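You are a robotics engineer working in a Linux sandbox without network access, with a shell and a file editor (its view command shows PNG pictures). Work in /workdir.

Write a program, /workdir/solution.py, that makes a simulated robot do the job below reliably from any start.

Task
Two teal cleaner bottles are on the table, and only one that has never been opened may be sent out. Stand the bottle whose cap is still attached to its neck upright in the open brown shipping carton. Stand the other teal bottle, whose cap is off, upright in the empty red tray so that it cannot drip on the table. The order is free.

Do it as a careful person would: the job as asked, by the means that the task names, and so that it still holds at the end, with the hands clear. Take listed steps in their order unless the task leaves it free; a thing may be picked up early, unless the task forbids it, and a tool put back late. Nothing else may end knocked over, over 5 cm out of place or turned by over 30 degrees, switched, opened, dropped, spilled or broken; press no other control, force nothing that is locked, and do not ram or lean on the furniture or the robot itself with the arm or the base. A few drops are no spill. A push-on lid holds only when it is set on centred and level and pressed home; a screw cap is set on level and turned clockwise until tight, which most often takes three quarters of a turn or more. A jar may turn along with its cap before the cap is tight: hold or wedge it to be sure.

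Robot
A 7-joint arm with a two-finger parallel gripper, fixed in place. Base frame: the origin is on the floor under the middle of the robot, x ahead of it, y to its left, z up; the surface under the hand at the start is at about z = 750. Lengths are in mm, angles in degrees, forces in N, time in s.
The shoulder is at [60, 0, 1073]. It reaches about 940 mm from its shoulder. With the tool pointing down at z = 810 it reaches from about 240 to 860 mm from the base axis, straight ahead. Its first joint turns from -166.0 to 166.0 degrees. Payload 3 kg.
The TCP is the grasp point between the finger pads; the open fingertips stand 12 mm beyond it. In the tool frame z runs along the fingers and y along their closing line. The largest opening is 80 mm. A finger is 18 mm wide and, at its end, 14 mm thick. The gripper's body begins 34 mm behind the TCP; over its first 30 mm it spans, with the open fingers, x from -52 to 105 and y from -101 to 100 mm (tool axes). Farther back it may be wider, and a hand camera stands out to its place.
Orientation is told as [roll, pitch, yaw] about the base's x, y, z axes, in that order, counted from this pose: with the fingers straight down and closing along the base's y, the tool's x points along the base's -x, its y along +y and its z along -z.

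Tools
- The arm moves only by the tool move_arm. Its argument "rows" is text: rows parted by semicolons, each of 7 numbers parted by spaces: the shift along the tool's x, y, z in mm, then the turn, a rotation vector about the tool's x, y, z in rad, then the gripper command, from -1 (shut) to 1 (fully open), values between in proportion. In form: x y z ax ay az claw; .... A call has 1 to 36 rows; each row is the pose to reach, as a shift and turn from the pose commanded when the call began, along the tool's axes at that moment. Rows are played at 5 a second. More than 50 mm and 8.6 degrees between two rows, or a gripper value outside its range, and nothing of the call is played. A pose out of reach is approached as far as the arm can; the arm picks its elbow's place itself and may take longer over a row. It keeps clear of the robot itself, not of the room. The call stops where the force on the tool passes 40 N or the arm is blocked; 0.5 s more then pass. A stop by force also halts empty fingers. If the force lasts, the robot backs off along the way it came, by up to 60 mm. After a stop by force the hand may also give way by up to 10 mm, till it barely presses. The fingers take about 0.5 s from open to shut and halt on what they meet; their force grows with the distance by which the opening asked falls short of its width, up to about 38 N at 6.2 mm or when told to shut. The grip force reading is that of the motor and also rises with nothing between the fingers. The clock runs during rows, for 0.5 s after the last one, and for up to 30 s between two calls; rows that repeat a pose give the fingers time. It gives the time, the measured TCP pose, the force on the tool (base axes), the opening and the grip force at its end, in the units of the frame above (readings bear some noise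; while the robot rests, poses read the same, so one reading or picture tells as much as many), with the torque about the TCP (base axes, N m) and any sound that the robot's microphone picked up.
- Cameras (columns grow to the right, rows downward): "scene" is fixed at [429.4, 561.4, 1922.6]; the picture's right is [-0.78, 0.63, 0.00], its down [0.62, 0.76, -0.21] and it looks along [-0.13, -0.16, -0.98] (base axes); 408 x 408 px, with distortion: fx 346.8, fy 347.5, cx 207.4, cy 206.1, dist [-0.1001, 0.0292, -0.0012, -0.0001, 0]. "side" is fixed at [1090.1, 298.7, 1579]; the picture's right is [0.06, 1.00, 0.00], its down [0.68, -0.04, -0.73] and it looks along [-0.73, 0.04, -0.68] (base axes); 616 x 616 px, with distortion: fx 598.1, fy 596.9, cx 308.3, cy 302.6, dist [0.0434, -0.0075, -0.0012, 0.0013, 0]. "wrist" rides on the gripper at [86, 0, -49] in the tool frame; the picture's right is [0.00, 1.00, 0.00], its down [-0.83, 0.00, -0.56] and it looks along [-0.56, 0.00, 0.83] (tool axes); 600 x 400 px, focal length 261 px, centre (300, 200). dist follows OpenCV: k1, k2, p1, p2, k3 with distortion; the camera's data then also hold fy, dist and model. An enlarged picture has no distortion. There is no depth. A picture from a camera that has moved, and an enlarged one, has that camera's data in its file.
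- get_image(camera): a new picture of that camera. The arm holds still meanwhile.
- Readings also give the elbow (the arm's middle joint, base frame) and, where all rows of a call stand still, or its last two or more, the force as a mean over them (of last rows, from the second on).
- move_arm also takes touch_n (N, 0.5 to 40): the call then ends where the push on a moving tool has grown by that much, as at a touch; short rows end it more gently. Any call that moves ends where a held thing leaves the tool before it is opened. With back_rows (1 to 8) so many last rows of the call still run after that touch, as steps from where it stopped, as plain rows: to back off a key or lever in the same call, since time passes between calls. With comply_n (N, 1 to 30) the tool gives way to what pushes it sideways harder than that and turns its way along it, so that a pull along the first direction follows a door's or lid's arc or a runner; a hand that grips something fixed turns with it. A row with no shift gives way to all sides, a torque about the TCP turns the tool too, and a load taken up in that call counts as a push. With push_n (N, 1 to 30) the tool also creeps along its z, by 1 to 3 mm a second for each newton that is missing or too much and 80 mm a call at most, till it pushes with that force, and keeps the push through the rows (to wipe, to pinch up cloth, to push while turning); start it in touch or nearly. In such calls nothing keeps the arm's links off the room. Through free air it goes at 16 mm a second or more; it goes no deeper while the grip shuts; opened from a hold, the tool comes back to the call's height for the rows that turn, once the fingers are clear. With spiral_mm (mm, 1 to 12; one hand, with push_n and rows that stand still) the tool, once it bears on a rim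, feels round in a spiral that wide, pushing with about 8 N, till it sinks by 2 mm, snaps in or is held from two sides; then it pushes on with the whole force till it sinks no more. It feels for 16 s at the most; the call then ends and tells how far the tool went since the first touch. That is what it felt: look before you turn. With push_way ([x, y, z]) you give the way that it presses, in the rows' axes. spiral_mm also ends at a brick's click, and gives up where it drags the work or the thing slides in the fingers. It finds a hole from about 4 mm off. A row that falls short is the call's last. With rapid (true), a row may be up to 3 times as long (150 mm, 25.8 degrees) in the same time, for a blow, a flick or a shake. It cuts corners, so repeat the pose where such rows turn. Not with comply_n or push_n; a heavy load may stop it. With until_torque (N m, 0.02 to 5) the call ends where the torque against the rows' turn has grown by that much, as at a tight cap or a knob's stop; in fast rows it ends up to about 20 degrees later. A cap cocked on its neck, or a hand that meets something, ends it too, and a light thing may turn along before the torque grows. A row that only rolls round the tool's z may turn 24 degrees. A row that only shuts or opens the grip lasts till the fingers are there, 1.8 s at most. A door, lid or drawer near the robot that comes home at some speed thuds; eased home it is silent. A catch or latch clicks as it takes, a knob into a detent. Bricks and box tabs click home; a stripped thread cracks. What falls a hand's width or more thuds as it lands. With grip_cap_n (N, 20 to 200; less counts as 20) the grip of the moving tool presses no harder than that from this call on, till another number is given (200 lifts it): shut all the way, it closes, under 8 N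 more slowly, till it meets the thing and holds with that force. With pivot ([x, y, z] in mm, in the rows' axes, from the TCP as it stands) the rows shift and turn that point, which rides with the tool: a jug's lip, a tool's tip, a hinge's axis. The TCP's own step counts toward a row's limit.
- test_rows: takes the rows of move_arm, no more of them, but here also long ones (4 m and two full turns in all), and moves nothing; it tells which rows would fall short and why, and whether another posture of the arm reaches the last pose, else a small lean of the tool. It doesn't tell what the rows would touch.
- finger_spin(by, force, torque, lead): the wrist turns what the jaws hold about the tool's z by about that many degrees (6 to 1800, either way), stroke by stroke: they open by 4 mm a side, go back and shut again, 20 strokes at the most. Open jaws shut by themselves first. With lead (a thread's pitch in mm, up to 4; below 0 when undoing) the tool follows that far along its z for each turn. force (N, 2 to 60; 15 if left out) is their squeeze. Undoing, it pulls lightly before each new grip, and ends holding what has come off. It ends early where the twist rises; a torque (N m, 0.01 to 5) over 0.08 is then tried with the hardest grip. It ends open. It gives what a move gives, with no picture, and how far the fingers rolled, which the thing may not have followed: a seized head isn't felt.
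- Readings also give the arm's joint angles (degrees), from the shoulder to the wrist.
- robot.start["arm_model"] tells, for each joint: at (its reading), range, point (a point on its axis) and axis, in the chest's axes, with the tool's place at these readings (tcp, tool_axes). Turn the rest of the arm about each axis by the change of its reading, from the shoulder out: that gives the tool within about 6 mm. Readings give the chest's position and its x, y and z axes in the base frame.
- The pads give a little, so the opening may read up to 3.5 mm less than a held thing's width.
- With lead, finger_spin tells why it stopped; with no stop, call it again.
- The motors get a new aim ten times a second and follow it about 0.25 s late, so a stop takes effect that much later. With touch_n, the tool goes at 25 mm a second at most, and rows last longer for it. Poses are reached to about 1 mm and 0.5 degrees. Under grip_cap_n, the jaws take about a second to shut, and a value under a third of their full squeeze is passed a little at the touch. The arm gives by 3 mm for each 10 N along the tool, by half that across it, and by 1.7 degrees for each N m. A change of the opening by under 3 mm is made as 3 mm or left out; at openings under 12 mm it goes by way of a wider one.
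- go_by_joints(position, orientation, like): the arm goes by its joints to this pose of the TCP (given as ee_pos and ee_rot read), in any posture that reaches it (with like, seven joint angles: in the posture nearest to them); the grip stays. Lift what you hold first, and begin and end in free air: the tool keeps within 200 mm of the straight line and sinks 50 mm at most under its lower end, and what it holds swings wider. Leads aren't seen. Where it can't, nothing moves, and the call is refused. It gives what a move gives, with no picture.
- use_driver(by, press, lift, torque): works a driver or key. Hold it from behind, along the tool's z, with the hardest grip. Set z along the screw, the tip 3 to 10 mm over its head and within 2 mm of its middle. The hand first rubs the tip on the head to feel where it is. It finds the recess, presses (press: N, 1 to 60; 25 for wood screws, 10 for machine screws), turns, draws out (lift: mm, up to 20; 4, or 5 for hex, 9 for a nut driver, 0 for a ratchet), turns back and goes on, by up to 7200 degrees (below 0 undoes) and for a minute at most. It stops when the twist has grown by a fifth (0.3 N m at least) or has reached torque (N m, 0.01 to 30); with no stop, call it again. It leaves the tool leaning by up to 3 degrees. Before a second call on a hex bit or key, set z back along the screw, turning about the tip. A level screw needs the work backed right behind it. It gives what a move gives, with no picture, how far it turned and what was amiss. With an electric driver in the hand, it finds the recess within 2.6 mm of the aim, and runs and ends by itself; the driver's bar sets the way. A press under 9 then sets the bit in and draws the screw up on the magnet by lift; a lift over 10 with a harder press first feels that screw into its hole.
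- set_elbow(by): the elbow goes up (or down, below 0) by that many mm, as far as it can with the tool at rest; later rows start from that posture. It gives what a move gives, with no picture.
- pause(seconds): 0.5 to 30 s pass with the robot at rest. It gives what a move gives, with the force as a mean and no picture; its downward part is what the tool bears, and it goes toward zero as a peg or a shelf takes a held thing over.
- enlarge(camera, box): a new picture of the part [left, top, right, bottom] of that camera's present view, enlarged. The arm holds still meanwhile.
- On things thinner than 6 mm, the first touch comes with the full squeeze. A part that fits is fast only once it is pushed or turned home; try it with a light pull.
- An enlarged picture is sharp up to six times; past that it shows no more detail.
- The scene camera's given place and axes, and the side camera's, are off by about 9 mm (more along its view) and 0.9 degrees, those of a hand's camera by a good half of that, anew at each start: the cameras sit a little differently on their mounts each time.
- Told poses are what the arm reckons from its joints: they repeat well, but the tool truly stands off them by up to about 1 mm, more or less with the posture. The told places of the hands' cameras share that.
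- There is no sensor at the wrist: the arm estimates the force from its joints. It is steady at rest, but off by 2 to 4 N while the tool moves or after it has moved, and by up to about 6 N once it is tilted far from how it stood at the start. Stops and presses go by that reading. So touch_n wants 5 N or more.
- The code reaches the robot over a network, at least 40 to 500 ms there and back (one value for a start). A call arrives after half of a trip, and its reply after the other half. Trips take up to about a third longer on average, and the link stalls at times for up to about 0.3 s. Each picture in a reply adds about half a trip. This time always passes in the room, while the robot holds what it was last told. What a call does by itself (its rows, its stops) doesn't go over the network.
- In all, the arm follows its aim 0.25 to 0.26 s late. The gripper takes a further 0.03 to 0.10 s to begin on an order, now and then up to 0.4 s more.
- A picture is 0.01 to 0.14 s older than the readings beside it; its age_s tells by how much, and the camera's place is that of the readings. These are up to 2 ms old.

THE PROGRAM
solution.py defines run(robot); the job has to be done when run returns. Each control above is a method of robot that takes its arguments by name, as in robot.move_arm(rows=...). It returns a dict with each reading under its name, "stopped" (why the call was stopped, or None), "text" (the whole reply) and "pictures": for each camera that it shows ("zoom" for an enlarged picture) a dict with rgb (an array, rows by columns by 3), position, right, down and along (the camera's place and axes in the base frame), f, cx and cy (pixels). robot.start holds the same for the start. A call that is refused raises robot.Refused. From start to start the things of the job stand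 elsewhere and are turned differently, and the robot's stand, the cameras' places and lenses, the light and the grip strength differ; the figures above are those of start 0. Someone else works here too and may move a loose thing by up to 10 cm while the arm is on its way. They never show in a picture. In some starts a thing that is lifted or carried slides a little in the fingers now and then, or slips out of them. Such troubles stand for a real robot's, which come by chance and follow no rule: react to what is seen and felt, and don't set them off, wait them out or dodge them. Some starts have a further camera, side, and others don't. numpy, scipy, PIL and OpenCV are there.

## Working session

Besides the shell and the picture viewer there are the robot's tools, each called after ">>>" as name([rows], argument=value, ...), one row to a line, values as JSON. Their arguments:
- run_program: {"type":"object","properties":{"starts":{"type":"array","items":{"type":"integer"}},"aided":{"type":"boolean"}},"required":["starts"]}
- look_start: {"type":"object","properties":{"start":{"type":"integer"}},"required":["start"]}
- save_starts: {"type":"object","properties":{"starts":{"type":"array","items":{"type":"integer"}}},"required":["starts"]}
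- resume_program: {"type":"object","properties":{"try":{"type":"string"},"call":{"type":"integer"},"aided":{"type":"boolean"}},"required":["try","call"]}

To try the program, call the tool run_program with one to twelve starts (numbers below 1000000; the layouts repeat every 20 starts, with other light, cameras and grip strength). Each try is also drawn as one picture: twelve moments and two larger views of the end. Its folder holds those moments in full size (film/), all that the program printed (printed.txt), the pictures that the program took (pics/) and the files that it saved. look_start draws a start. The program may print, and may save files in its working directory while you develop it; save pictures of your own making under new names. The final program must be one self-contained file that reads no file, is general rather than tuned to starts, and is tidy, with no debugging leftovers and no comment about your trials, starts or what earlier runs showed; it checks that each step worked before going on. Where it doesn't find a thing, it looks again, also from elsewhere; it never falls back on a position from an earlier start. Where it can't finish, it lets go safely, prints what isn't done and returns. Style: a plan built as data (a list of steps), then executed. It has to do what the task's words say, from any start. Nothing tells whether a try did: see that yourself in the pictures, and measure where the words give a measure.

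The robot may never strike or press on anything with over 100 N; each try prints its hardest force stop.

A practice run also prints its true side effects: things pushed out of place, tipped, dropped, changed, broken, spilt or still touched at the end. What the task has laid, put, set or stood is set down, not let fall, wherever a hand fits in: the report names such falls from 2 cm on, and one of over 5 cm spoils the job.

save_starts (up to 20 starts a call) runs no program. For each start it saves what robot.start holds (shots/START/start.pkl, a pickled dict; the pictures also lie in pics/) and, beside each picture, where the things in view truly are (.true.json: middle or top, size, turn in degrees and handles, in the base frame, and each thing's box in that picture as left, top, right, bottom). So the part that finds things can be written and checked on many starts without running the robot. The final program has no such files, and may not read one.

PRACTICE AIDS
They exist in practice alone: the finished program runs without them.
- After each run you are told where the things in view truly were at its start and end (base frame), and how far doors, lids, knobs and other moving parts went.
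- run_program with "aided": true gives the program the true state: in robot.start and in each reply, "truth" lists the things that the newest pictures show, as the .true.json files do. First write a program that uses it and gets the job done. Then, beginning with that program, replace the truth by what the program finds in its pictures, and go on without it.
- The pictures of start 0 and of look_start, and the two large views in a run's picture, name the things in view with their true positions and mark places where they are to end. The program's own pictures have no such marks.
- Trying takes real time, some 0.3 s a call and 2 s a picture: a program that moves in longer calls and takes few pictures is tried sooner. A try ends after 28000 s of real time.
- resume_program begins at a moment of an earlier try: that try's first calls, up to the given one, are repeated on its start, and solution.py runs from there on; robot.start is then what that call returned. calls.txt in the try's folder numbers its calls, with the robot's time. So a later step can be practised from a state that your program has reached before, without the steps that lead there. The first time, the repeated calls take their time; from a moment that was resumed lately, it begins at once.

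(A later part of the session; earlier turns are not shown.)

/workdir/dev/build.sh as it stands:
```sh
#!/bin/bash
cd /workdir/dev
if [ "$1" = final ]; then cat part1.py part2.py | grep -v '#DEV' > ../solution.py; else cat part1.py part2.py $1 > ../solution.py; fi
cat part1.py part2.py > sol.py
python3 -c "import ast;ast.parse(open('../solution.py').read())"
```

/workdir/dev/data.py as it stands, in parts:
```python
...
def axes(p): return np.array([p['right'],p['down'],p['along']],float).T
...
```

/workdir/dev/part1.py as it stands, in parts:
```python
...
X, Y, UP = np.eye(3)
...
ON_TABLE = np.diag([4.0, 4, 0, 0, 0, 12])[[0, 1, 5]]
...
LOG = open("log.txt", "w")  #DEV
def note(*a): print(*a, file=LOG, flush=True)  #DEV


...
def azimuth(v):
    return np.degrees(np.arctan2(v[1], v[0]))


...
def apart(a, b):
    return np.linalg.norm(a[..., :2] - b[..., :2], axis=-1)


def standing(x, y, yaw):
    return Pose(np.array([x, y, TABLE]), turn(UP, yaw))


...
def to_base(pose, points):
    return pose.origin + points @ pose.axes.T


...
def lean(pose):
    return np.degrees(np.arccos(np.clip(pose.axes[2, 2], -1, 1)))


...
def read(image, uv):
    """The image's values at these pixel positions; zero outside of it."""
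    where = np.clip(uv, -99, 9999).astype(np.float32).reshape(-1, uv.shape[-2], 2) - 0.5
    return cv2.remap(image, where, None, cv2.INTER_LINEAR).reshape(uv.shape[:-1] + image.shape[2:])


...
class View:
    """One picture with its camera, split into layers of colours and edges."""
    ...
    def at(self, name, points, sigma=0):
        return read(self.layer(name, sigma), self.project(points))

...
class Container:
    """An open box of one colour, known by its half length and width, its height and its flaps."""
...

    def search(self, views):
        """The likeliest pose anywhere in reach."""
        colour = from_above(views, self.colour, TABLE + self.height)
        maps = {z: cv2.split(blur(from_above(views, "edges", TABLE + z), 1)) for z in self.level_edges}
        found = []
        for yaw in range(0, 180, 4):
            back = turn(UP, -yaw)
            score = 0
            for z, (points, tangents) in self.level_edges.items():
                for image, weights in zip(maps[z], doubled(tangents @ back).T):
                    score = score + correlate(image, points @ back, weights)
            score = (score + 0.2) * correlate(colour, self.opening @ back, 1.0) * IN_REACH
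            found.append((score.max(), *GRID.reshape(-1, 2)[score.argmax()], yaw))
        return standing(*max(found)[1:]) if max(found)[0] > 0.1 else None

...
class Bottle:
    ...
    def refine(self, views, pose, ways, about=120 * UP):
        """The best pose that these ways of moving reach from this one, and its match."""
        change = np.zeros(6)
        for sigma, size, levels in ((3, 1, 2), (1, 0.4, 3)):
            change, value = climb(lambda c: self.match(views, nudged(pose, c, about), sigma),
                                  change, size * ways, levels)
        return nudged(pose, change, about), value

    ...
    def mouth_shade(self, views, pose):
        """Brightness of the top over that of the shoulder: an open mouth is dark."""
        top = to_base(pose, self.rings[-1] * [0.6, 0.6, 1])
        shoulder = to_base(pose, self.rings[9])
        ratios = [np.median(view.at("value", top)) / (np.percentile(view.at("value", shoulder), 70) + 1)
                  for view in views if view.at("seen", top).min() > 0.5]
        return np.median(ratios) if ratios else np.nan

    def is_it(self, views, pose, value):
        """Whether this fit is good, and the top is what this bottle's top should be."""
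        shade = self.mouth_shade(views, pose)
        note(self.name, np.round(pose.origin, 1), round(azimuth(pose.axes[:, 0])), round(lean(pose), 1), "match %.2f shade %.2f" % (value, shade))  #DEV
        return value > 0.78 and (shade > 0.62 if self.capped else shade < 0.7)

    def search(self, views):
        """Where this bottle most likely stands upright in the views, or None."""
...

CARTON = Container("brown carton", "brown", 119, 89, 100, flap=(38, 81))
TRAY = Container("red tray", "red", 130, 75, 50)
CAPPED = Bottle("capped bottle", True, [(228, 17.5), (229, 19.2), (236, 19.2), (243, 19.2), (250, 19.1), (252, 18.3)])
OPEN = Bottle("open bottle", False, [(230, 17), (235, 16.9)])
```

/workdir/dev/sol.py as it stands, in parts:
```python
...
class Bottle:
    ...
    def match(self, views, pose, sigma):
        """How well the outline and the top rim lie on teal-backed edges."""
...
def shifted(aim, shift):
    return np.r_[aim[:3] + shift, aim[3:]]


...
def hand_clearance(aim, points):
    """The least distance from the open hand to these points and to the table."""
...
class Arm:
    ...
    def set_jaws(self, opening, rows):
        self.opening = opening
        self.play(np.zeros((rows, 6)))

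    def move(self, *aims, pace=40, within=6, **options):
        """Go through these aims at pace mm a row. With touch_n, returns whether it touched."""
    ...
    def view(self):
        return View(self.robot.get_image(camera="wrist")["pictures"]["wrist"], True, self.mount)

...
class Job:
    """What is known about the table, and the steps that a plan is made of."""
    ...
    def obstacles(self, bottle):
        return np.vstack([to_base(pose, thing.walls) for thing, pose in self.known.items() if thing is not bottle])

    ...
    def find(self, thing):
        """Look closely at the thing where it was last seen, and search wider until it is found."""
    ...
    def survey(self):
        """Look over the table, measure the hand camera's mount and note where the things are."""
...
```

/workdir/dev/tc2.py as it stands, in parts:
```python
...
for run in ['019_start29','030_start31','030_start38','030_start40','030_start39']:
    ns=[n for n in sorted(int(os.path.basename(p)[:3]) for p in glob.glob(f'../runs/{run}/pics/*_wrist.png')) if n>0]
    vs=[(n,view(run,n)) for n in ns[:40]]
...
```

```bash
cd /workdir/runs; cut -c1-150 061_start53/log.txt | sed -n 1,75p | grep -v "^open"; ls 061_start53/pics | grep png | tr '\n' ' '
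```

```text
== survey []
   1.6 [485.4, 81.5, 1130.1, -190.8, 0.1] F [0.5, 1.1, -1.4] w 80.0 4  
   7.6 [286.6, 352.9, 1206.3, -79.2, 21.9] F [-0.2, 0.6, 1.8] w 80.0 26  
   11.6 [172.5, 507.2, 1251.0, -14.9, 34.0] F [1.5, -1.4, -0.5] w 80.0 16  
   14.2 [376.2, 411.9, 1249.0, -15.1, 33.8] F [-0.8, -0.8, 0.3] w 80.0 7  
   16.9 [520.9, 241.4, 1250.3, -14.8, 34.2] F [-1.4, -0.4, 0.9] w 80.0 7  
mount [ 4.    -0.875 -5.75   0.525] 0.88017195
capped bottle [617.6 351.2 750. ] 114 0.0 match 1.17 shade 1.00
capped bottle [617.6 351.2 750. ] 114 0.0 match 1.17 shade 1.00
capped bottle [617.6 351.2 750. ] 114 0.0 match 1.17 shade 1.00
capped bottle [331.6 653.2 750. ] 34 0.0 match 0.70 shade 0.34
capped bottle [331.6 653.2 750. ] 34 0.0 match 0.70 shade 0.34
capped bottle [306.8 628.4 750. ] 54 0.0 match 0.30 shade 0.89
capped bottle [615.2 311.2 750. ] 70 0.0 match 0.28 shade 1.33
== locate ['capped bottle', 'brown carton']
   22.8 [676.1, 174.2, 1200.2, -15.2, 24.3] F [-0.1, 0.6, -0.5] w 80.0 6  
brown carton [737. 197.  52.] [1.   0.58 0.98]
   25.3 [582.7, 329.7, 1199.2, -15.1, 21.9] F [0.0, -0.7, 2.0] w 80.0 6  
capped bottle [618.4 352.8 750. ] 115 0.0 match 1.39 shade 0.97
== grasp ['capped bottle', 'brown carton']
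   27.8 [613.8, 352.0, 1049.8, -14.9, 5.2] F [0.6, -1.3, -0.9] w 80.0 5  
capped bottle [619.6 353.6 750. ] 113 0.0 match 1.13 shade 0.58
capped bottle [619.6 353.6 750. ] -67 0.0 match 1.13 shade 0.58
capped bottle [649.6 370.  750. ] -22 0.0 match 0.48 shade 0.81
capped bottle [581.6 346.  750. ] 39 0.0 match 0.38 shade 1.68
!! the capped bottle is no longer where it was
== locate ['capped bottle', 'brown carton']
   29.9 [613.5, 351.8, 1130.8, -15.0, 5.2] F [0.4, -0.6, -1.3] w 80.0 4  
   32.0 [674.6, 178.6, 1199.2, -15.0, 24.6] F [-0.6, 0.9, 1.1] w 80.0 6  
brown carton [736. 197.  52.] [1.   0.57 0.98]
   34.4 [584.0, 331.7, 1200.1, -15.0, 22.1] F [-0.3, -0.6, -1.0] w 80.0 6  
capped bottle [618.  352.8 750. ] 114 0.0 match 1.37 shade 0.97
== grasp ['capped bottle', 'brown carton']
   36.8 [613.0, 350.9, 1049.1, -14.9, 4.8] F [-0.3, 1.4, 0.3] w 80.0 5  
capped bottle [619.6 353.6 750. ] 116 0.0 match 1.14 shade 0.56
capped bottle [619.6 353.6 750. ] -64 0.0 match 1.14 shade 0.56
capped bottle [585.6 347.6 750. ] 48 0.0 match 0.36 shade 1.10
capped bottle [654.4 354.  750. ] -28 0.0 match 0.34 shade 0.92
!! the capped bottle is no longer where it was
== locate ['capped bottle', 'brown carton']
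   39.0 [613.0, 350.7, 1130.9, -14.9, 4.9] F [1.6, -0.6, -1.0] w 80.0 4  
   41.2 [674.0, 179.0, 1200.4, -15.1, 24.6] F [1.1, 0.3, 0.0] w 80.0 6  
brown carton [736. 198.  52.] [1.   0.57 0.98]
   43.6 [584.1, 332.0, 1200.4, -14.8, 22.1] F [-0.5, 0.0, 1.2] w 80.0 6  
capped bottle [618.  352.8 750. ] 115 0.0 match 1.36 shade 0.97
== grasp ['capped bottle', 'brown carton']
   46.2 [617.6, 352.9, 1049.5, -15.2, -0.2] F [-1.3, 1.0, -0.1] w 80.0 5  
capped bottle [619.6 353.6 750. ] 113 0.0 match 1.13 shade 0.97
   48.6 [619.5, 353.0, 985.0, -15.1, -0.2] F [0.0, -1.3, -0.7] w 80.0 6  
   50.6 [619.4, 353.2, 985.0, -14.8, -0.2] F [-0.3, -0.9, -0.6] w 39.3 4  
== lift ['capped bottle', 'brown carton']
   53.6 [619.3, 352.8, 1058.8, -14.7, -0.2] F [1.5, -0.2, -3.9] w 39.3 11  
held [-0.1  0.8  0.2] 0.3 1.12
brown carton [741. 194.  52.] [0.44 0.55 0.9 ]
== carry ['capped bottle', 'brown carton']
   59.3 [736.2, 197.3, 1086.6, -14.8, 0.1] F [0.7, 1.0, -3.1] w 39.3 21  
held [-0.4 -1.8 -0. ] 0.3 1.17
brown carton [737. 198.  51.] [0.52 0.64 0.86]
== set_down ['capped bottle', 'brown carton']
   61.9 [735.5, 197.4, 1022.9, -14.8, -0.0] F [0.3, 0.4, -3.8] w 39.3 6  
   65.6 [735.5, 198.0, 988.3, -14.8, -0.0] F [-1.1, 0.1, -1.6] w 39.3 17 stopped in row 15: the force on the tool changed by as much as was ask 
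== let_go ['capped bottle', 'brown carton']
   67.4 [735.8, 197.1, 988.1, -14.8, -0.0] F [-1.5, 0.0, -0.3] w 44.3 4  
   68.8 [735.9, 197.1, 988.2, -14.8, -0.0] F [-1.5, -0.1, -0.4] w 80.0 2  
let go [-7.9 -3.9  3.2] 0.87
   71.4 [735.9, 196.4, 1058.5, -14.7, -0.0] F [0.0, -0.5, -0.7] w 80.0 6  
== confirm ['capped bottle', 'brown carton']
000_scene.png 000_side.png 000_wrist.png 005_wrist.png 008_wrist.png 010_wrist.png 013_wrist.png 015_wrist.png 017_wrist.png 021_wrist.png 024_wrist.png 026_wrist.png 030_wrist.png 032_wrist.png 034_wrist.png 040_wrist.png 043_wrist.png 049_wrist.png 054_wrist.png 057_wrist.png 059_wrist.png 062_wrist.png 067_wrist.png 075_wrist.png 077_wrist.png 079_wrist.png 084_wrist.png 087_wrist.png 093_wrist.png 098_wrist.png 100_wrist.png 
```

```bash
cd /workdir/runs/061_start53/pics; python3 -c "
from PIL import Image
a=[Image.open(f'{n}_wrist.png').crop((150,100,450,400)).resize((450,450)) for n in ('017','026','034')]
o=Image.new('RGB',(1350,450))
for i,x in enumerate(a): o.paste(x,(450*i,0))
o.save('/tmp/a.png')"
```

```text
(no output)
```

View /tmp/a.png

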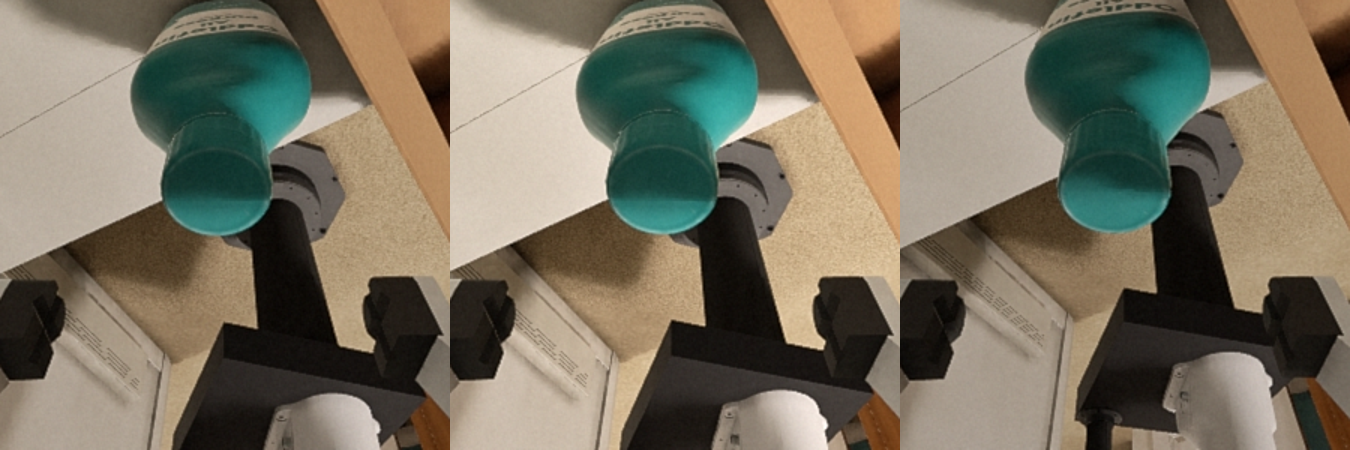

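```bash
cd /workdir/dev; cat pics.py | head -30; cat > ms.py <<'E'
import re,glob,json,sys,numpy as np,cv2
sys.argv=['x']
import os; os.chdir('/tmp')
exec(open('/workdir/dev/part1.py').read().replace('def note(*a): print(*a, file=LOG, flush=True)','def note(*a): pass'))
from PIL import Image
rows=[]
for d in sorted(glob.glob('/workdir/runs/0[3-6][089]_start*')+glob.glob('/workdir/runs/061_start*')):
    if not os.path.exists(d+'/log.txt'): continue
    L=open(d+'/log.txt').read()
    m=re.search(r'mount \[([^\]]*)\]',L)
    if not m or 'FAKE' in L: continue
    mount=np.array(m.group(1).split(),float)
    P={}
    for name in('capped','open'):
        c=[(float(v),float(x),float(y),float(a)) for x,y,a,v in re.findall(name+r' bottle \[ *([-\d.]+) +([-\d.]+) +750\. *\] (-?\d+) 0.0 match ([\d.]+)',L.split('== lift')[0])]
        if c and max(c)[0]>1: P[name]=max(c)[1:]
    if len(P)<2: continue
    files=sorted(glob.glob(d+'/pics/*_wrist.png'))[1:8]
    for f in files:
        j=json.load(open(f[:-3]+'json')); j=j.get('camera',j) if isinstance(j.get('camera'),dict) else j
        pic={k:(np.array(v) if isinstance(v,list) else v) for k,v in j.items()}; pic['rgb']=np.array(Image.open(f).convert('RGB'))
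        v=View(pic,True,mount)
        for name,b in(('capped',CAPPED),('open',OPEN)):
            pose=standing(*P[name])
            if v.at('seen',to_base(pose,b.rings[-1])).min()<.5: continue
            pose,val=b.refine([v],pose,ON_TABLE)
            if val<0.9: continue
            out=[]
            for bb in (CAPPED,OPEN):
                p2,v2=bb.refine([v],pose,ON_TABLE)
                top=to_base(p2,bb.rings[-1]*[.6,.6,1])
                out+= [v2,bb.mouth_shade([v],p2),v.at('teal',top).mean(),np.median(v.at('value',top))]
            rows.append((os.path.basename(d),os.path.basename(f)[:3],name,np.linalg.norm(v.camera.origin-to_base(pose,235*UP)),*out))
import pickle; pickle.dump(rows,open('/tmp/ms.pkl','wb'))
for name in('capped','open'):
    A=np.array([r[3:] for r in rows if r[2]==name]); print(name,len(A))
    for i,k in enumerate('dist Cval Cshade Cteal Cv Oval Oshade Oteal Ov'.split()): print('  ',k,np.round(np.nanpercentile(A[:,i],[0,1,5,50,95,99,100]),2))
    print('   Cval-Oval',np.round(np.percentile(A[:,1]-A[:,5],[0,1,5,50,95,99,100]),2))
E
time python3 ms.py
```

```text
import json,re,numpy as np,cv2
from sol import *
def mount_of(run):
    for l in open(f'../runs/{run}/log.txt'):
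        if l.startswith('mount'): return np.array(l[l.index('[')+1:l.index(']')].split(),float)
def pic(run,n,cam='wrist'):
    j=json.load(open(f'../runs/{run}/pics/{n:03d}_{cam}.json'))
    j['rgb']=cv2.imread(f'../runs/{run}/pics/{n:03d}_{cam}.png')[...,::-1].copy()
    return j
def view(run,n,mount=None):
    return View(pic(run,n),True,mount_of(run) if mount is None else mount)
capped 145
   dist [131.26 135.88 142.36 356.39 491.19 504.79 512.58]
   Cval [0.92 1.03 1.07 1.28 1.58 1.62 1.7 ]
   Cshade [0.56 0.57 0.88 1.01 1.41 1.77 1.94]
   Cteal [0.95 1.   1.   1.   1.   1.   1.  ]
   Cv [ 62.96  69.93 100.26 139.69 160.98 166.62 167.6 ]
   Oval [0.54 0.56 0.63 1.09 1.32 1.37 1.4 ]
   Oshade [0.51 0.56 0.63 0.97 1.06 1.14 1.17]
   Oteal [0.74 0.83 0.98 1.   1.   1.   1.  ]
   Ov [ 55.92  56.95  64.65 132.73 161.03 166.02 167.88]
   Cval-Oval [-0.2  -0.14 -0.09  0.2   0.67  0.73  0.85]
open 134
   dist [184.89 187.46 232.66 381.43 462.05 485.44 507.87]
   Cval [0.42 0.46 0.5  0.69 0.93 1.06 1.1 ]
   Cshade [0.04 0.1  0.12 0.24 0.81 1.22 1.32]
   Cteal [0.   0.   0.19 0.77 1.   1.   1.  ]
   Cv [  4.97   7.32  12.71  29.03 110.9  169.42 186.51]
   Oval [0.99 1.09 1.18 1.48 1.68 1.74 1.8 ]
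   Oshade [0.03 0.08 0.09 0.18 0.35 0.45 0.47]
   Oteal [0.01 0.2  0.4  0.88 1.   1.   1.  ]
   Ov [ 4.67  6.59 10.36 21.96 47.32 57.01 66.48]
   Cval-Oval [-1.1  -1.05 -0.99 -0.74 -0.54 -0.36 -0.2 ]
real	0m27.522s
user	0m22.164s
sys	0m0.619s
```

```bash
cd /tmp; python3 - <<'E'
import pickle,numpy as np
rows=pickle.load(open('/tmp/ms.pkl','rb'))
for name in('capped','open'):
    A=np.array([r[3:] for r in rows if r[2]==name])
    s=A[:,1]-A[:,5]+A[:,6]
    print(name,np.round(np.nanpercentile(s,[0,1,5,50,95,99,100]),2), np.isnan(s).sum())
    print(' passes as capped now',((A[:,1]>.78)&(A[:,2]>.62)).sum(),' as open now',((A[:,5]>.78)&(A[:,6]<.7)).sum(),len(A))
    for r in rows:
        if r[2]==name and (name=='open' and r[4]>.78 and r[5]>.5 or name=='capped' and r[8]>.78 and r[9]<.7): print('  ',r[:3],np.round(r[3:],2))
E
```

```text
capped [0.72 0.76 0.87 1.13 1.64 1.73 1.75] 0
 passes as capped now 140  as open now 8 145
   ('059_start41', '004', 'capped') [512.58   1.51   1.2    1.   153.03   0.85   0.6    1.    72.13]
   ('059_start41', '012', 'capped') [378.28   1.26   0.58   1.   100.31   0.95   0.64   1.   108.7 ]
   ('059_start44', '010', 'capped') [409.95   1.26   0.57   1.    62.96   1.09   0.56   1.    62.74]
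   ('059_start47', '017', 'capped') [145.5    1.22   1.11   1.   142.78   0.8    0.67   1.    73.43]
   ('059_start49', '014', 'capped') [380.01   1.43   0.6    1.    78.94   0.89   0.65   1.    84.89]
   ('061_start60', '017', 'capped') [149.19   1.36   1.05   1.   133.98   0.78   0.63   0.99  78.13]
   ('061_start61', '013', 'capped') [391.66   1.27   0.56   1.    75.32   0.98   0.63   1.    83.71]
   ('061_start64', '005', 'capped') [503.31   1.49   1.4    1.   144.59   0.82   0.69   1.    73.74]
open [-0.95 -0.86 -0.81 -0.56 -0.25 -0.11  0.04] 0
 passes as capped now 0  as open now 134 134
```

```bash
cd /workdir/dev; python3 - <<'E'
s=open('part1.py').read()
old=s[s.index('    def is_it(self'):s.index('    def search(self, views):\n        """Where this bottle')]
new='''    def is_it(self, views, pose, value):
        """Whether this fit is good, and the top is what this bottle's top should be."""
        note(self.name, np.round(pose.origin, 1), round(azimuth(pose.axes[:, 0])), round(lean(pose), 1), "match %.2f cap %.2f" % (value, cap_evidence(views, pose) if value > 0.78 else 9))  #DEV
        return value > 0.78 and cap_evidence(views, pose) * (1 if self.capped else -1) > 0

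'''
s=s.replace(old,new)
s=s.replace('''CARTON = Container(''','''def cap_evidence(views, pose):
    """Above zero if the bottle that stands here has a cap, by its outline and the shade of its top."""
    with_cap = CAPPED.refine(views, pose, ON_TABLE)[1]
    pose, without_cap = OPEN.refine(views, pose, ON_TABLE)
    return with_cap - without_cap + OPEN.mouth_shade(views, pose) - 0.4


CARTON = Container(''')
s=s.replace('''"""Brightness of the top over that of the shoulder: an open mouth is dark."""''','''"""Brightness of the top over that of the shoulder (an open mouth is dark); nan if it is out of view."""''')
open('part1.py','w').write(s)
E
./build.sh
cat > ms2.py <<'E'
import re,glob,json,sys,numpy as np,cv2,os,time
os.chdir('/tmp')
exec(open('/workdir/dev/part1.py').read().replace('def note(*a): print(*a, file=LOG, flush=True)','def note(*a): pass').replace('        note(self.name, np.round(pose.origin, 1)','        #'))
from PIL import Image
ev={'capped':[],'open':[]}; ev2={'capped':[],'open':[]}
def load(f,mount):
    j=json.load(open(f[:-3]+'json'))
    pic={k:(np.array(v) if isinstance(v,list) else v) for k,v in j.items()}; pic['rgb']=np.array(Image.open(f).convert('RGB'))
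    return View(pic,True,mount)
for d in sorted(glob.glob('/workdir/runs/059_start*')+glob.glob('/workdir/runs/061_start*')):
    L=open(d+'/log.txt').read()
    mount=np.array(re.search(r'mount \[([^\]]*)\]',L).group(1).split(),float)
    pat=r' bottle \[ *([-\d.]+) +([-\d.]+) +750\. *\] (-?\d+) 0.0 match ([\d.]+)'
    files=sorted(glob.glob(d+'/pics/*_wrist.png'))
    views=[load(f,mount) for f in files[1:4]]
    for name,b in(('capped',CAPPED),('open',OPEN)):
        c=max((float(v),float(x),float(y),float(a)) for x,y,a,v in re.findall(name+pat,L.split('== locate')[0]))
        t=time.process_time(); p=b.search(views); t=time.process_time()-t
        if p is None or apart(p.origin,np.array(c[1:3]))>5: print('BAD',d,name,c,p)
        else: ev[name].append(cap_evidence(views,p))
        # in the containers
        x,y,a,v=map(float,re.findall(name+pat,L)[-1])
        f=files[-1] if name=='capped' else files[-2]
        ev2[name].append(cap_evidence([load(f,mount)],standing(x,y,a)))
print(t)
for e in(ev,ev2):
    for k in e: print(k,np.round(np.sort(e[k]),2))
E
python3 ms2.py
```

```text
1.1566922400000053
capped [0.8  0.81 0.87 0.9  0.94 1.   1.01 1.01 1.03 1.04 1.04 1.04 1.05 1.06
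 1.09 1.09 1.11 1.11 1.15 1.17 1.18 1.23 1.24 1.6 ]
open [-1.47 -1.37 -1.22 -1.2  -1.19 -1.17 -1.14 -1.13 -1.07 -1.05 -1.05 -1.03
 -1.02 -1.01 -1.   -0.92 -0.91 -0.9  -0.88 -0.87 -0.87 -0.82 -0.78 -0.69]
capped [0.76 0.76 0.79 0.81 0.82 0.82 0.82 0.83 0.83 0.83 0.85 0.85 0.86 0.86
 0.88 0.89 0.9  0.91 0.93 0.94 0.96 0.97 0.98 1.  ]
open [-1.03 -1.02 -1.01 -0.98 -0.94 -0.93 -0.92 -0.91 -0.85 -0.84 -0.8  -0.73
 -0.69 -0.6  -0.6  -0.56 -0.55 -0.55 -0.55 -0.54 -0.52 -0.5  -0.48 -0.47]
```

```bash
cd /workdir/runs; cat > ../dev/margins.py <<'E'
import re,glob,sys,numpy as np,collections
S=collections.defaultdict(list)
for d in sorted(sum((glob.glob(f'/workdir/runs/{r}_start*') for r in sys.argv[1:]),[])):
    step=''; n=d.split('start')[-1]
    L=open(d+'/log.txt').read().split('\n')
    for i,l in enumerate(L):
        if l.startswith('=='): step=l.split()[1]
        if l.startswith('mount'): S['mount'].append((float(l.split()[-1]),n))
        m=re.match(r'(brown carton|red tray) \[.*\] \[(.*)\]',l)
        if m:
            v=list(map(float,m.group(2).split())); k=m.group(1)+(' glance' if step in('lift','carry') else ' '+step)
            if v[0]>0.25: S[k+' edges'].append((v[1],n)); 
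            if 'glance' not in k: S[k+' colour'].append((v[2],n)); S[k+' view'].append((v[0],n))
        m=re.match(r'(capped|open) bottle .* match ([\d.]+)',l)
        if m and step in('grasp','confirm','locate') and 'bottle [' not in L[i-1] and 'bottle [' not in L[i+1]: S[m.group(1)+' '+step].append((float(m.group(2)),n))
        if l.startswith('held'): S['held value'].append((float(l.split()[-1]),n)); S['held -lean'].append((-float(l.split()[-2]),n))
        if l.startswith('let go'): S['letgo value'].append((float(l.split()[-1]),n)); S['letgo -y'].append((-abs(float(l[l.index('[')+1:l.index(']')].split()[1])),n))
        if l.startswith('confirm'): S['confirm -lean'].append((-float(l.split()[2]),n)); S['room'].append((float(l.split()[4]),n))
for k in sorted(S): print(k,len(S[k]),' '.join('%.2f@%s'%x for x in sorted(S[k])[:5]),'med %.2f'%np.median([x[0] for x in S[k]]))
E
python3 ../dev/margins.py 059 061
```

```text
brown carton confirm colour 48 0.88@59 0.90@59 0.92@52 0.92@52 0.93@42 med 0.96
brown carton confirm edges 48 0.51@59 0.51@59 0.56@53 0.56@53 0.56@58 med 0.60
brown carton confirm view 48 0.99@41 1.00@41 1.00@42 1.00@42 1.00@43 med 1.00
brown carton glance edges 49 0.47@63 0.48@43 0.51@42 0.51@46 0.51@49 med 0.59
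brown carton locate colour 29 0.95@52 0.95@59 0.97@43 0.97@62 0.98@42 med 0.98
brown carton locate edges 29 0.55@59 0.57@53 0.57@53 0.57@58 0.58@46 med 0.60
brown carton locate view 29 0.99@45 1.00@41 1.00@42 1.00@43 1.00@44 med 1.00
capped confirm 48 1.29@64 1.29@64 1.31@52 1.32@49 1.33@49 med 1.41
capped grasp 27 1.04@52 1.08@45 1.13@53 1.13@64 1.16@50 med 1.24
capped locate 6 1.29@45 1.29@64 1.33@44 1.36@53 1.37@53 med 1.35
confirm -lean 72 -0.90@41 -0.60@43 -0.30@44 -0.30@49 -0.30@51 med 0.00
held -lean 130 -2.60@50 -2.50@50 -2.40@50 -2.00@43 -2.00@51 med -0.70
held value 130 0.62@42 0.63@42 0.69@52 0.70@56 0.72@58 med 1.13
letgo -y 51 -4.10@56 -3.90@50 -3.90@53 -3.80@63 -3.50@60 med -1.40
letgo value 51 0.51@52 0.56@56 0.57@48 0.58@64 0.59@42 med 0.80
mount 24 0.81@52 0.81@41 0.83@64 0.84@49 0.85@58 med 0.88
open confirm 24 1.17@64 1.19@61 1.20@52 1.21@41 1.21@59 med 1.31
open grasp 36 1.10@45 1.16@50 1.16@51 1.22@51 1.26@49 med 1.54
open locate 37 0.11@50 0.51@59 1.34@53 1.42@45 1.44@52 med 1.63
red tray confirm colour 24 0.88@47 0.89@55 0.91@45 0.91@48 0.91@64 med 0.94
red tray confirm edges 24 0.51@45 0.57@53 0.57@59 0.58@52 0.58@63 med 0.61
red tray confirm view 24 0.87@53 0.87@54 0.88@42 0.88@57 0.88@62 med 0.98
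red tray glance edges 70 0.51@52 0.52@42 0.52@49 0.52@53 0.53@52 med 0.59
red tray locate colour 36 0.96@43 0.97@47 0.97@51 0.97@55 0.97@58 med 0.98
red tray locate edges 36 0.50@45 0.53@53 0.57@53 0.59@46 0.59@52 med 0.62
red tray locate view 36 1.00@41 1.00@42 1.00@43 1.00@44 1.00@45 med 1.00
room 72 19.90@56 20.40@43 20.60@59 21.30@54 21.70@60 med 36.30
```

```bash
cd /workdir/runs; grep -H "^let go" 0[2-6]*/log.txt | python3 -c "
import sys,re
n=0
for l in sys.stdin:
    v=l[l.index('[')+1:l.index(']')].split(); n+=1
    if abs(float(v[1]))>9: print(l.strip())
print(n)"
```

```text
034_start9/log.txt:let go [ 4.8 16.5 -7.5] 0.22
034_start9/log.txt:let go [  4.   13.5 -68.8] 0.06
046_start5/log.txt:let go [ -8.1  14.1 -11.3] 0.37
047_start6/log.txt:let go [-211.2  -22.4  -96.6] 0.06
053_start5/log.txt:let go [ -1.8  10.1 -11.7] 0.05
053_start5/log.txt:let go [ 4.8 12.8 10. ] 0.52
056_start5/log.txt:let go [ 4.  13.1  5.9] 0.49
058_start19/log.txt:let go [-2.  21.8  8.2] 1.18
154
```

>>> resume_program(try="runs/024_start9", call=16)

```text
start 9: the program ran to its end; ended at 176 s after 81 calls; force stops 0; side effects: none; picture: runs/062_start9/film.png
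truly, at the start (base frame, mm): cleaner bottle middle [450.0, 437.0, 874.0], turned -167.0 degrees; shipping carton top [559.0, 245.0, 752.0], turned -62.0 degrees; cleaner bottle middle [279.0, 501.0, 874.0], turned 124.0 degrees; outgoing post tray top [27.0, 762.0, 752.0], turned -65.0 degrees; lid middle [450.0, 437.0, 989.0], turned -167.0 degrees; shipping carton front flap middle [464.0, 195.0, 891.0], turned to 115.0 degrees (shut 0.0, open 130.0); lid middle [283.0, 707.0, 762.0], turned -135.0 degrees; paper roll middle [438.0, 658.0, 778.0], turned -135.0 degrees; shipping carton middle [559.0, 245.0, 800.0], turned -62.0 degrees; shipping carton back flap middle [653.0, 294.0, 891.0], turned to 115.0 degrees (shut 0.0, open 130.0)
truly, at the end (base frame, mm): cleaner bottle middle [561.0, 245.0, 877.0], turned 171.0 degrees; shipping carton top [559.0, 245.0, 752.0], turned -62.0 degrees; cleaner bottle middle [30.0, 761.0, 878.0], turned 145.0 degrees; outgoing post tray top [27.0, 762.0, 752.0], turned -65.0 degrees; lid middle [561.0, 245.0, 993.0], turned 171.0 degrees; shipping carton front flap middle [464.0, 195.0, 891.0], turned to 115.0 degrees (shut 0.0, open 130.0); shipping carton back flap middle [653.0, 294.0, 891.0], turned to 115.0 degrees (shut 0.0, open 130.0); shipping carton middle [559.0, 245.0, 800.0], turned -62.0 degrees
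truly, parts that move: shipping carton front flap turns from 0 (shut) to 130 (open) degrees: 115 at the start, 115 to 115 on the way, 115 at the end; shipping carton back flap turns from 0 (shut) to 130 (open) degrees: 115 at the start, 115 to 115 on the way, 115 at the end; adding machine zero key slides from 0 (shut) to 3 (open) mm: -0 at the start, -0 to -0 on the way, -0 at the end; adding machine total key slides from 0 (shut) to 3 (open) mm: -0 at the start, -0 to -0 on the way, -0 at the end; adding machine one key slides from 0 (shut) to 3 (open) mm: -0 at the start, -0 to -0 on the way, -0 at the end; heavy stapler lever turns from 0 (shut) to 32 (open) degrees: -0 at the start, -0 to -0 on the way, -0 at the end; postal scale tare key slides from 0 (shut) to 3 (open) mm: -0 at the start, -0 to -0 on the way, -0 at the end
locate: the open bottle has fallen over
Both bottles stand where they belong.
```

>>> resume_program(try="runs/030_start35", call=19)

```text
start 35: the program ran to its end; ended at 291 s after 141 calls; force stops 0; side effects: none; picture: runs/063_start35/film.png
truly, at the start (base frame, mm): cleaner bottle middle [409.0, 449.0, 874.0], turned 139.0 degrees; shipping carton top [684.0, 272.0, 752.0], turned 103.0 degrees; cleaner bottle middle [344.0, 587.0, 874.0], turned -20.0 degrees; outgoing post tray top [211.0, 751.0, 752.0], turned 138.0 degrees; lid middle [409.0, 449.0, 989.0], turned 139.0 degrees; shipping carton back flap middle [580.0, 249.0, 891.0], turned to 115.0 degrees (shut 0.0, open 130.0); outgoing post tray middle [211.0, 751.0, 775.0], turned 48.0 degrees
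truly, at the end (base frame, mm): cleaner bottle middle [686.0, 274.0, 877.0], turned 76.0 degrees; shipping carton top [684.0, 272.0, 752.0], turned 103.0 degrees; cleaner bottle middle [211.0, 750.0, 878.0], turned -11.0 degrees; outgoing post tray top [211.0, 751.0, 752.0], turned 138.0 degrees; lid middle [686.0, 274.0, 992.0], turned 76.0 degrees; shipping carton back flap middle [580.0, 249.0, 891.0], turned to 115.0 degrees (shut 0.0, open 130.0); shipping carton front flap middle [788.0, 296.0, 891.0], turned to 115.0 degrees (shut 0.0, open 130.0); shipping carton middle [684.0, 272.0, 800.0], turned 103.0 degrees
truly, parts that move: shipping carton back flap turns from 0 (shut) to 130 (open) degrees: 115 at the start, 115 to 115 on the way, 115 at the end; shipping carton front flap turns from 0 (shut) to 130 (open) degrees: 115 at the start, 115 to 115 on the way, 115 at the end; heavy stapler lever turns from 0 (shut) to 32 (open) degrees: -0 at the start, -0 to -0 on the way, -0 at the end; hole punch lever turns from 0 (shut) to 34 (open) degrees: -0 at the start, -0 to -0 on the way, -0 at the end; postal scale tare key slides from 0 (shut) to 3 (open) mm: -0 at the start, -0 to -0 on the way, -0 at the end; hole punch chad tray slides from 0 (shut) to 120 (open) mm: 0 at the start, 0 to 0 on the way, 0 at the end; adding machine zero key slides from 0 (shut) to 3 (open) mm: -0 at the start, -0 to -0 on the way, -0 at the end; adding machine total key slides from 0 (shut) to 3 (open) mm: -0 at the start, -0 to -0 on the way, -0 at the end
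locate: the capped bottle has fallen over
grasp_fallen: the neck of the fallen capped bottle cannot be reached
lift: the bottle slipped out of the fingers
lift: the bottle slipped out of the fingers
confirm: the capped bottle has fallen over
stand_up: the bottle slipped out of the fingers
locate: the capped bottle has fallen over
Both bottles stand where they belong.
```

>>> resume_program(try="runs/036_start21", call=216)

```text
start 21: the program ran to its end; ended at 513 s after 131 calls; force stops 0; side effects: none; picture: runs/064_start21/film.png
truly, at the start (base frame, mm): cleaner bottle middle [558.0, 426.0, 874.0], turned 37.0 degrees; shipping carton top [656.0, 228.0, 752.0], turned -73.0 degrees; cleaner bottle middle [434.0, 605.0, 874.0], turned -33.0 degrees; outgoing post tray top [113.0, 769.0, 752.0], turned -4.0 degrees; lid middle [558.0, 426.0, 989.0], turned 37.0 degrees; lid middle [354.0, 707.0, 762.0], turned -135.0 degrees; outgoing post tray middle [113.0, 769.0, 775.0], turned -94.0 degrees; paper roll middle [509.0, 658.0, 778.0], turned -135.0 degrees; staple strip middle [453.0, 721.0, 755.0], turned -45.0 degrees
truly, at the end (base frame, mm): cleaner bottle middle [657.0, 232.0, 877.0], turned 17.0 degrees; shipping carton top [656.0, 228.0, 752.0], turned -73.0 degrees; cleaner bottle middle [113.0, 769.0, 878.0], turned -84.0 degrees; outgoing post tray top [113.0, 769.0, 752.0], turned -4.0 degrees; lid middle [657.0, 232.0, 992.0], turned 17.0 degrees; shipping carton front flap middle [554.0, 197.0, 891.0], turned to 115.0 degrees (shut 0.0, open 130.0); shipping carton back flap middle [758.0, 259.0, 891.0], turned to 115.0 degrees (shut 0.0, open 130.0); shipping carton middle [656.0, 228.0, 800.0],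 turned -73.0 degrees
truly, parts that move: shipping carton front flap turns from 0 (shut) to 130 (open) degrees: 115 at the start, 115 to 115 on the way, 115 at the end; shipping carton back flap turns from 0 (shut) to 130 (open) degrees: 115 at the start, 115 to 115 on the way, 115 at the end; heavy stapler lever turns from 0 (shut) to 32 (open) degrees: -0 at the start, -0 to -0 on the way, -0 at the end; adding machine zero key slides from 0 (shut) to 3 (open) mm: -0 at the start, -0 to -0 on the way, -0 at the end; adding machine total key slides from 0 (shut) to 3 (open) mm: -0 at the start, -0 to -0 on the way, -0 at the end; postal scale tare key slides from 0 (shut) to 3 (open) mm: -0 at the start, -0 to -0 on the way, -0 at the end
locate: the open bottle has fallen over
grasp_fallen: the fingers did not close on the neck of the open bottle
locate: the open bottle has fallen over
stand_up: the bottle slipped out of the fingers
locate: the open bottle has fallen over
Both bottles stand where they belong.
```

>>> resume_program(try="runs/037_start12", call=56)

```text
start 12: the program ran to its end; ended at 630 s after 294 calls; force stops 5, the hardest at 41 N; side effects: floor cleaner tipped; open carton was pushed out of place; picture: runs/065_start12/film.png
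truly, at the start (base frame, mm): cleaner bottle middle [414.0, 402.0, 874.0], turned 94.0 degrees; shipping carton top [583.0, 255.0, 752.0], turned 131.0 degrees; cleaner bottle middle [326.0, 531.0, 874.0], turned 76.0 degrees; outgoing post tray top [54.0, 825.0, 752.0], turned 176.0 degrees; lid middle [414.0, 402.0, 989.0], turned 94.0 degrees
truly, at the end (base frame, mm): cleaner bottle middle [565.0, 384.0, 781.0], turned 91.0 degrees; shipping carton top [687.0, 209.0, 752.0], turned 97.0 degrees; cleaner bottle middle [57.0, 826.0, 878.0], turned 148.0 degrees; outgoing post tray top [54.0, 825.0, 752.0], turned 176.0 degrees
truly, parts that move: shipping carton back flap turns from 0 (shut) to 130 (open) degrees: 115 at the start, 115 to 121.1 on the way, 121.1 at the end; shipping carton front flap turns from 0 (shut) to 130 (open) degrees: 115 at the start, 115 to 130 on the way, 130 at the end; adding machine zero key slides from 0 (shut) to 3 (open) mm: -0 at the start, -0 to -0 on the way, -0 at the end; adding machine one key slides from 0 (shut) to 3 (open) mm: -0 at the start, -0 to -0 on the way, -0 at the end; adding machine total key slides from 0 (shut) to 3 (open) mm: -0 at the start, -0 to -0 on the way, -0 at the end; heavy stapler lever turns from 0 (shut) to 32 (open) degrees: -0 at the start, -0 to -0 on the way, -0 at the end; hole punch lever turns from 0 (shut) to 34 (open) degrees: -0 at the start, -0 to -0 on the way, -0 at the end; postal scale tare key slides from 0 (shut) to 3 (open) mm: -0 at the start, -0 to -0 on the way, -0 at the end
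locate: the capped bottle has fallen over
grasp_fallen: the fingers did not close on the neck of the capped bottle
locate: the capped bottle has fallen over
grasp_fallen: the fingers did not close on the neck of the capped bottle
locate: the capped bottle has fallen over
grasp_fallen: the fingers did not close on the neck of the capped bottle
locate: the capped bottle has fallen over
grasp_fallen: the fingers did not close on the neck of the capped bottle
locate: the capped bottle has fallen over
grasp_fallen: the fingers did not close on the neck of the capped bottle
locate: the capped bottle has fallen over
grasp_fallen: the fingers did not close on the neck of the capped bottle
locate: the open bottle has fallen over
stand_up: the arm fell short of its aim
locate: the open bottle has fallen over
grasp_fallen: the fingers did not close on the neck of the open bottle
locate: the open bottle has fallen over
stand_up: the bottle slipped out of the fingers
locate: the open bottle has fallen over
Not done: the capped bottle does not stand in the brown carton.
```

```bash
cd /workdir/runs; grep -vE "^(capped|open) bottle|^brown|^red|upright" 065_start12/log.txt | cut -c1-170 | sed -n 7,62p; echo; grep -n -B3 -A3 "fell short" 065_start12/log.txt | cut -c1-300
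```

```text
   99.5 [651.7, 196.6, 1199.9, -14.9, 21.8] F [-0.8, -0.1, -0.9] w 80.1 5  
   103.3 [203.2, 501.8, 1247.9, -15.1, 34.1] F [-0.5, -0.5, -0.3] w 80.1 15  
   105.6 [401.6, 392.0, 1250.9, -15.0, 34.1] F [-2.2, -0.2, -0.5] w 80.1 7  
   107.9 [534.6, 212.3, 1249.2, -14.9, 33.9] F [-1.1, 1.1, -0.4] w 80.1 7  
fallen [568. 386. 781.] 88 0 1.02
!! the capped bottle has fallen over
== grasp_fallen ['capped bottle', 'brown carton']
fallen grip [676. 387. 790. -32.   5.] -14.5 630 [443. 393. 994. -36.  93.]
   112.3 [676.2, 387.1, 1099.7, -32.0, 0.1] F [-0.9, -0.2, -0.8] w 80.1 8  
   114.0 [660.0, 385.8, 970.2, -31.9, 5.0] F [-0.8, -0.5, -0.3] w 80.1 5  
fallen [567. 387. 783.] 89 0 1.0
fallen grip [675. 387. 788. -32.   5.] -12.8 629 [442. 393. 994. -36.  94.]
   116.4 [669.1, 387.5, 857.2, -32.2, 5.0] F [-1.6, 0.6, -0.7] w 80.1 4  
fallen [566. 387. 784.] 89 0 1.04
fallen grip [674. 387. 788. -32.   5.] -12.9 629 [441. 393. 994. -36.  94.]
   119.3 [669.1, 387.6, 857.5, -32.2, 5.0] F [-1.6, 0.5, -0.6] w 14.7 3  
   123.0 [671.8, 386.3, 818.3, -32.0, 5.0] F [-0.4, 0.2, -0.2] w 14.7 15  
   124.4 [671.5, 386.7, 818.7, -31.9, 5.3] F [0.0, 0.1, -0.7] w 53.7 3  
   125.9 [671.7, 386.9, 816.3, -32.2, 5.1] F [-0.5, 0.8, -0.3] w 53.7 12 stopped in row 4: the force on the tool changed by as much as was aske 
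   128.5 [671.4, 386.2, 816.2, -32.2, 4.8] F [-1.4, 0.1, 3.7] w 0.0 4  
!! the fingers did not close on the neck of the capped bottle
   132.0 [671.2, 385.9, 817.3, -32.3, 4.8] F [-0.7, 0.5, -0.9] w 16.1 6  
   133.8 [666.9, 386.1, 875.5, -32.0, 4.9] F [-1.3, -0.5, -0.6] w 16.1 6  
   135.2 [666.9, 386.2, 875.4, -32.0, 4.9] F [-1.2, -0.6, -0.6] w 79.9 2  
== locate ['capped bottle', 'brown carton']
   137.1 [666.5, 385.6, 1050.5, -31.9, 4.9] F [-1.0, 0.3, 0.0] w 79.9 6  
   138.3 [667.4, 386.7, 1129.7, -32.0, 4.9] F [-0.5, -0.3, -0.1] w 79.9 3  
   140.5 [647.4, 196.1, 1199.7, -15.4, 21.9] F [-0.4, 0.7, -0.4] w 79.9 7  
   142.8 [529.8, 362.2, 1200.7, -14.6, 22.2] F [0.2, -0.8, -0.2] w 79.9 7  
   145.9 [236.2, 491.5, 1250.3, -15.4, 33.8] F [-0.3, -0.3, -0.3] w 79.9 10  
   148.2 [426.3, 369.9, 1250.1, -14.6, 34.1] F [-1.2, -0.1, -0.9] w 79.9 7  
   150.5 [546.5, 179.7, 1249.8, -15.3, 34.2] F [0.3, 0.8, -0.4] w 79.9 7  
fallen [566. 387. 782.] 88 0 1.03
!! the capped bottle has fallen over
== grasp_fallen ['capped bottle', 'brown carton']
fallen grip [ 674.  387.  791. -212.   10.] -15.2 673 [ 442.  394.  994. -216.  -78.]
   158.6 [650.0, 348.8, 1127.8, -175.3, 6.5] F [-0.4, -0.6, -0.3] w 79.9 26  
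   160.7 [673.8, 387.1, 1099.6, -211.9, 0.0] F [-0.5, -0.5, -0.2] w 79.9 7  
   162.3 [688.8, 376.7, 968.8, -212.2, 10.2] F [-0.3, 0.9, -0.4] w 79.9 5  
fallen [564. 387. 784.] 88 0 0.96
fallen grip [672. 387. 790. -32.   5.] -14.4 627 [440. 394. 994. -36.  93.]
   169.2 [670.2, 385.7, 877.1, -61.0, 6.0] F [-0.9, 0.3, -0.7] w 79.9 26  
   171.0 [666.5, 387.3, 859.5, -32.6, 5.0] F [-1.5, -0.2, -0.2] w 79.9 6  
fallen [566. 387. 783.] 89 0 1.0
fallen grip [674. 387. 786. -32.   5.] -11.7 629 [440. 394. 995. -36.  94.]
   173.9 [666.4, 387.4, 859.6, -32.6, 5.0] F [-1.5, -0.4, -0.3] w 15.0 3  
   177.7 [671.1, 387.3, 816.8, -32.4, 5.0] F [-1.3, -0.2, 0.8] w 15.0 16  
   179.1 [671.4, 386.5, 817.4, -32.1, 5.1] F [-2.4, -1.0, 4.0] w 53.9 3  
   181.0 [673.0, 390.2, 816.2, -32.5, 5.2] F [-1.1, 0.1, 0.5] w 53.9 12 stopped in row 6: the force on the tool passed its limit at 41 N (the  
   182.6 [672.7, 390.2, 816.7, -32.3, 5.4] F [-0.9, 0.2, 0.2] w 0.0 4  
!! the fingers did not close on the neck of the capped bottle
   185.4 [673.6, 390.0, 816.0, -32.4, 5.4] F [-1.3, -1.0, 0.9] w 16.1 6  
   187.2 [667.7, 389.4, 874.6, -32.2, 5.5] F [-1.9, -0.5, -0.7] w 16.1 6  
   189.4 [667.7, 389.6, 875.8, -32.2, 5.5] F [-2.0, -0.8, -1.1] w 80.1 2  
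== locate ['capped bottle', 'brown carton']
   191.2 [667.8, 391.0, 1050.4, -32.3, 5.4] F [-1.1, -0.1, -0.2] w 80.1 6  

289-   404.0 [538.8, 486.7, 782.0, -234.3, 10.0] F [0.5, 0.5, 0.4] w 33.9 4  
290-== stand_up ['open bottle', 'red tray']
291-   410.4 [380.9, 536.2, 976.9, -227.4, -55.9] F [0.3, 0.6, -3.2] w 33.7 36  ["out of reach, approached as far as the arm can: row 24 (row 24: the arm would meet the robot's body; short by 10.0 mm and 3.0 degrees)"]
292:!! the arm fell short of its aim
293-   413.9 [529.0, 491.1, 826.9, -234.5, -0.8] F [-0.9, -0.5, -0.7] w 33.7 14  
294-   417.9 [530.3, 490.8, 783.0, -234.6, -1.0] F [0.6, -0.1, 4.8] w 33.0 17  
295-   419.0 [530.0, 490.9, 780.4, -234.6, -0.9] F [0.4, 0.5, 4.4] w 33.0 2  
```

View /workdir/runs/065_start12/film.png

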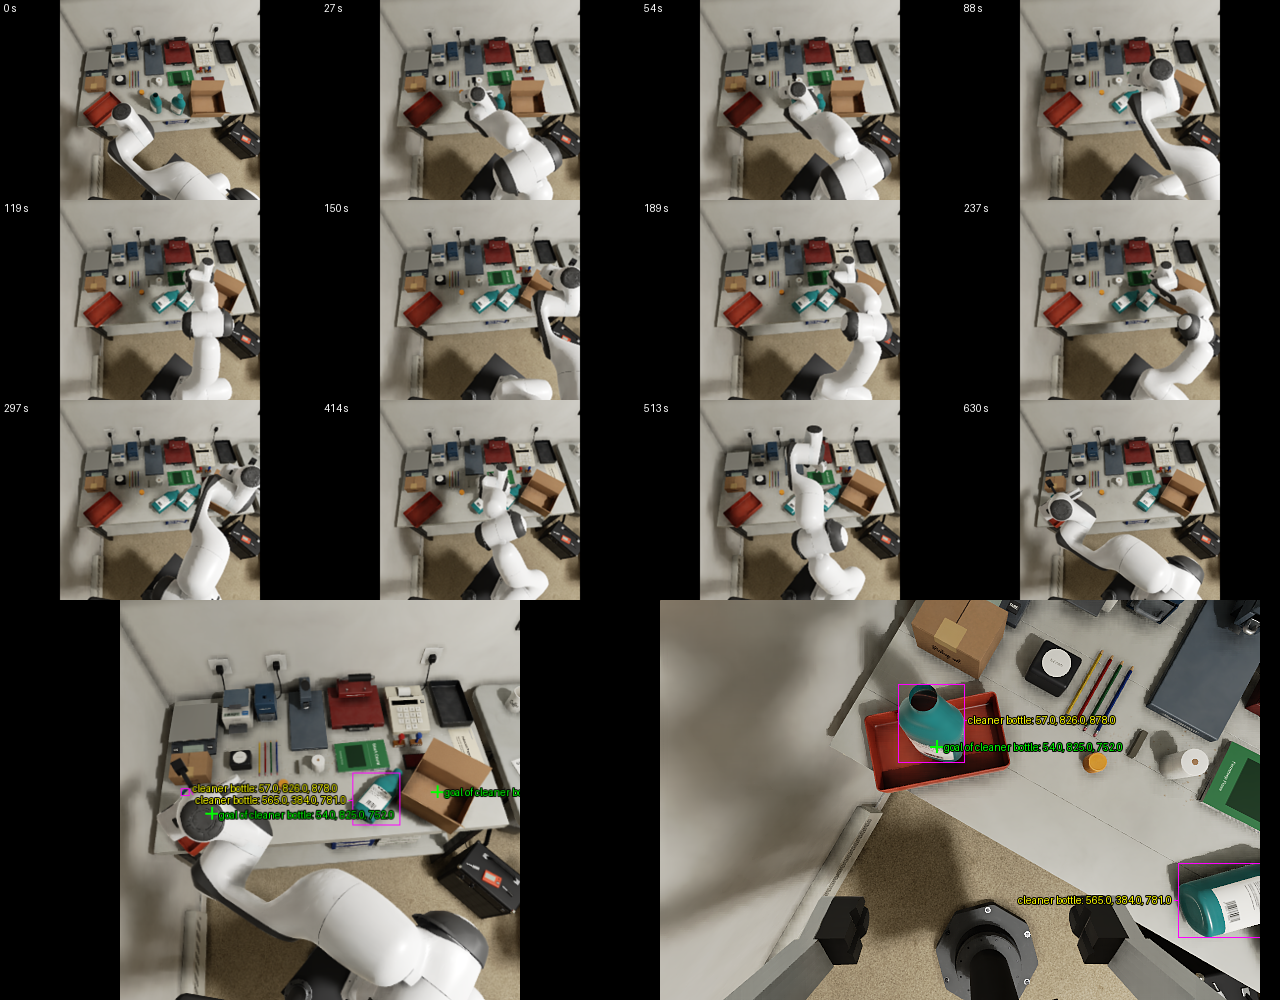

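```bash
cd /workdir/dev; cat > exp20.py <<'E'

def run(robot):
    job = Job(robot); arm = job.arm
    job.survey()
    b = CAPPED
    def truth(tag):
        rep = robot.get_image(camera="scene")
        tr = [t for t in rep.get("truth") or [] if t["name"] == "cleaner bottle"]
        tr.sort(key=lambda t: apart(np.array(t["centre"]), arm.pose.origin))
        note("T", tag, tr and {k: tr[0][k] for k in tr[0] if k in ("centre", "tilt", "yaw")})
    try:
        job.find(b)
    except Fallen:
        pass
    pose = job.known[b]; pts = job.obstacles(b)
    spot = to_base(pose, 60 * UP) + 30 * UP + 12 * UP
    aim = max((np.r_[spot, tw, 0] for tw in range(-200, 1, 20)), key=lambda a: min(hand_clearance(a, pts), 10) - abs(a[3]) / 100)
    note(np.round(aim), hand_clearance(aim, pts))
    arm.move(np.r_[aim[:2], 1100, aim[3:]], within=40)
    arm.set_jaws(0, 3)
    arm.move(shifted(aim, 25 * UP), pace=25)
    arm.move(shifted(aim, -15 * UP), pace=3, touch_n=6)
    truth("touched")
    way = -pose.axes[:, 2] * [1, 1, 0]
    for n in (6, 12):
        arm.move(shifted(arm.aim, 40 * way), pace=4, push_n=n, within=99)
        truth("dragged %d" % n)
    arm.move(shifted(arm.aim, 60 * UP))
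    truth("up")
E
./build.sh exp20.py
```

```text
(no output)
```

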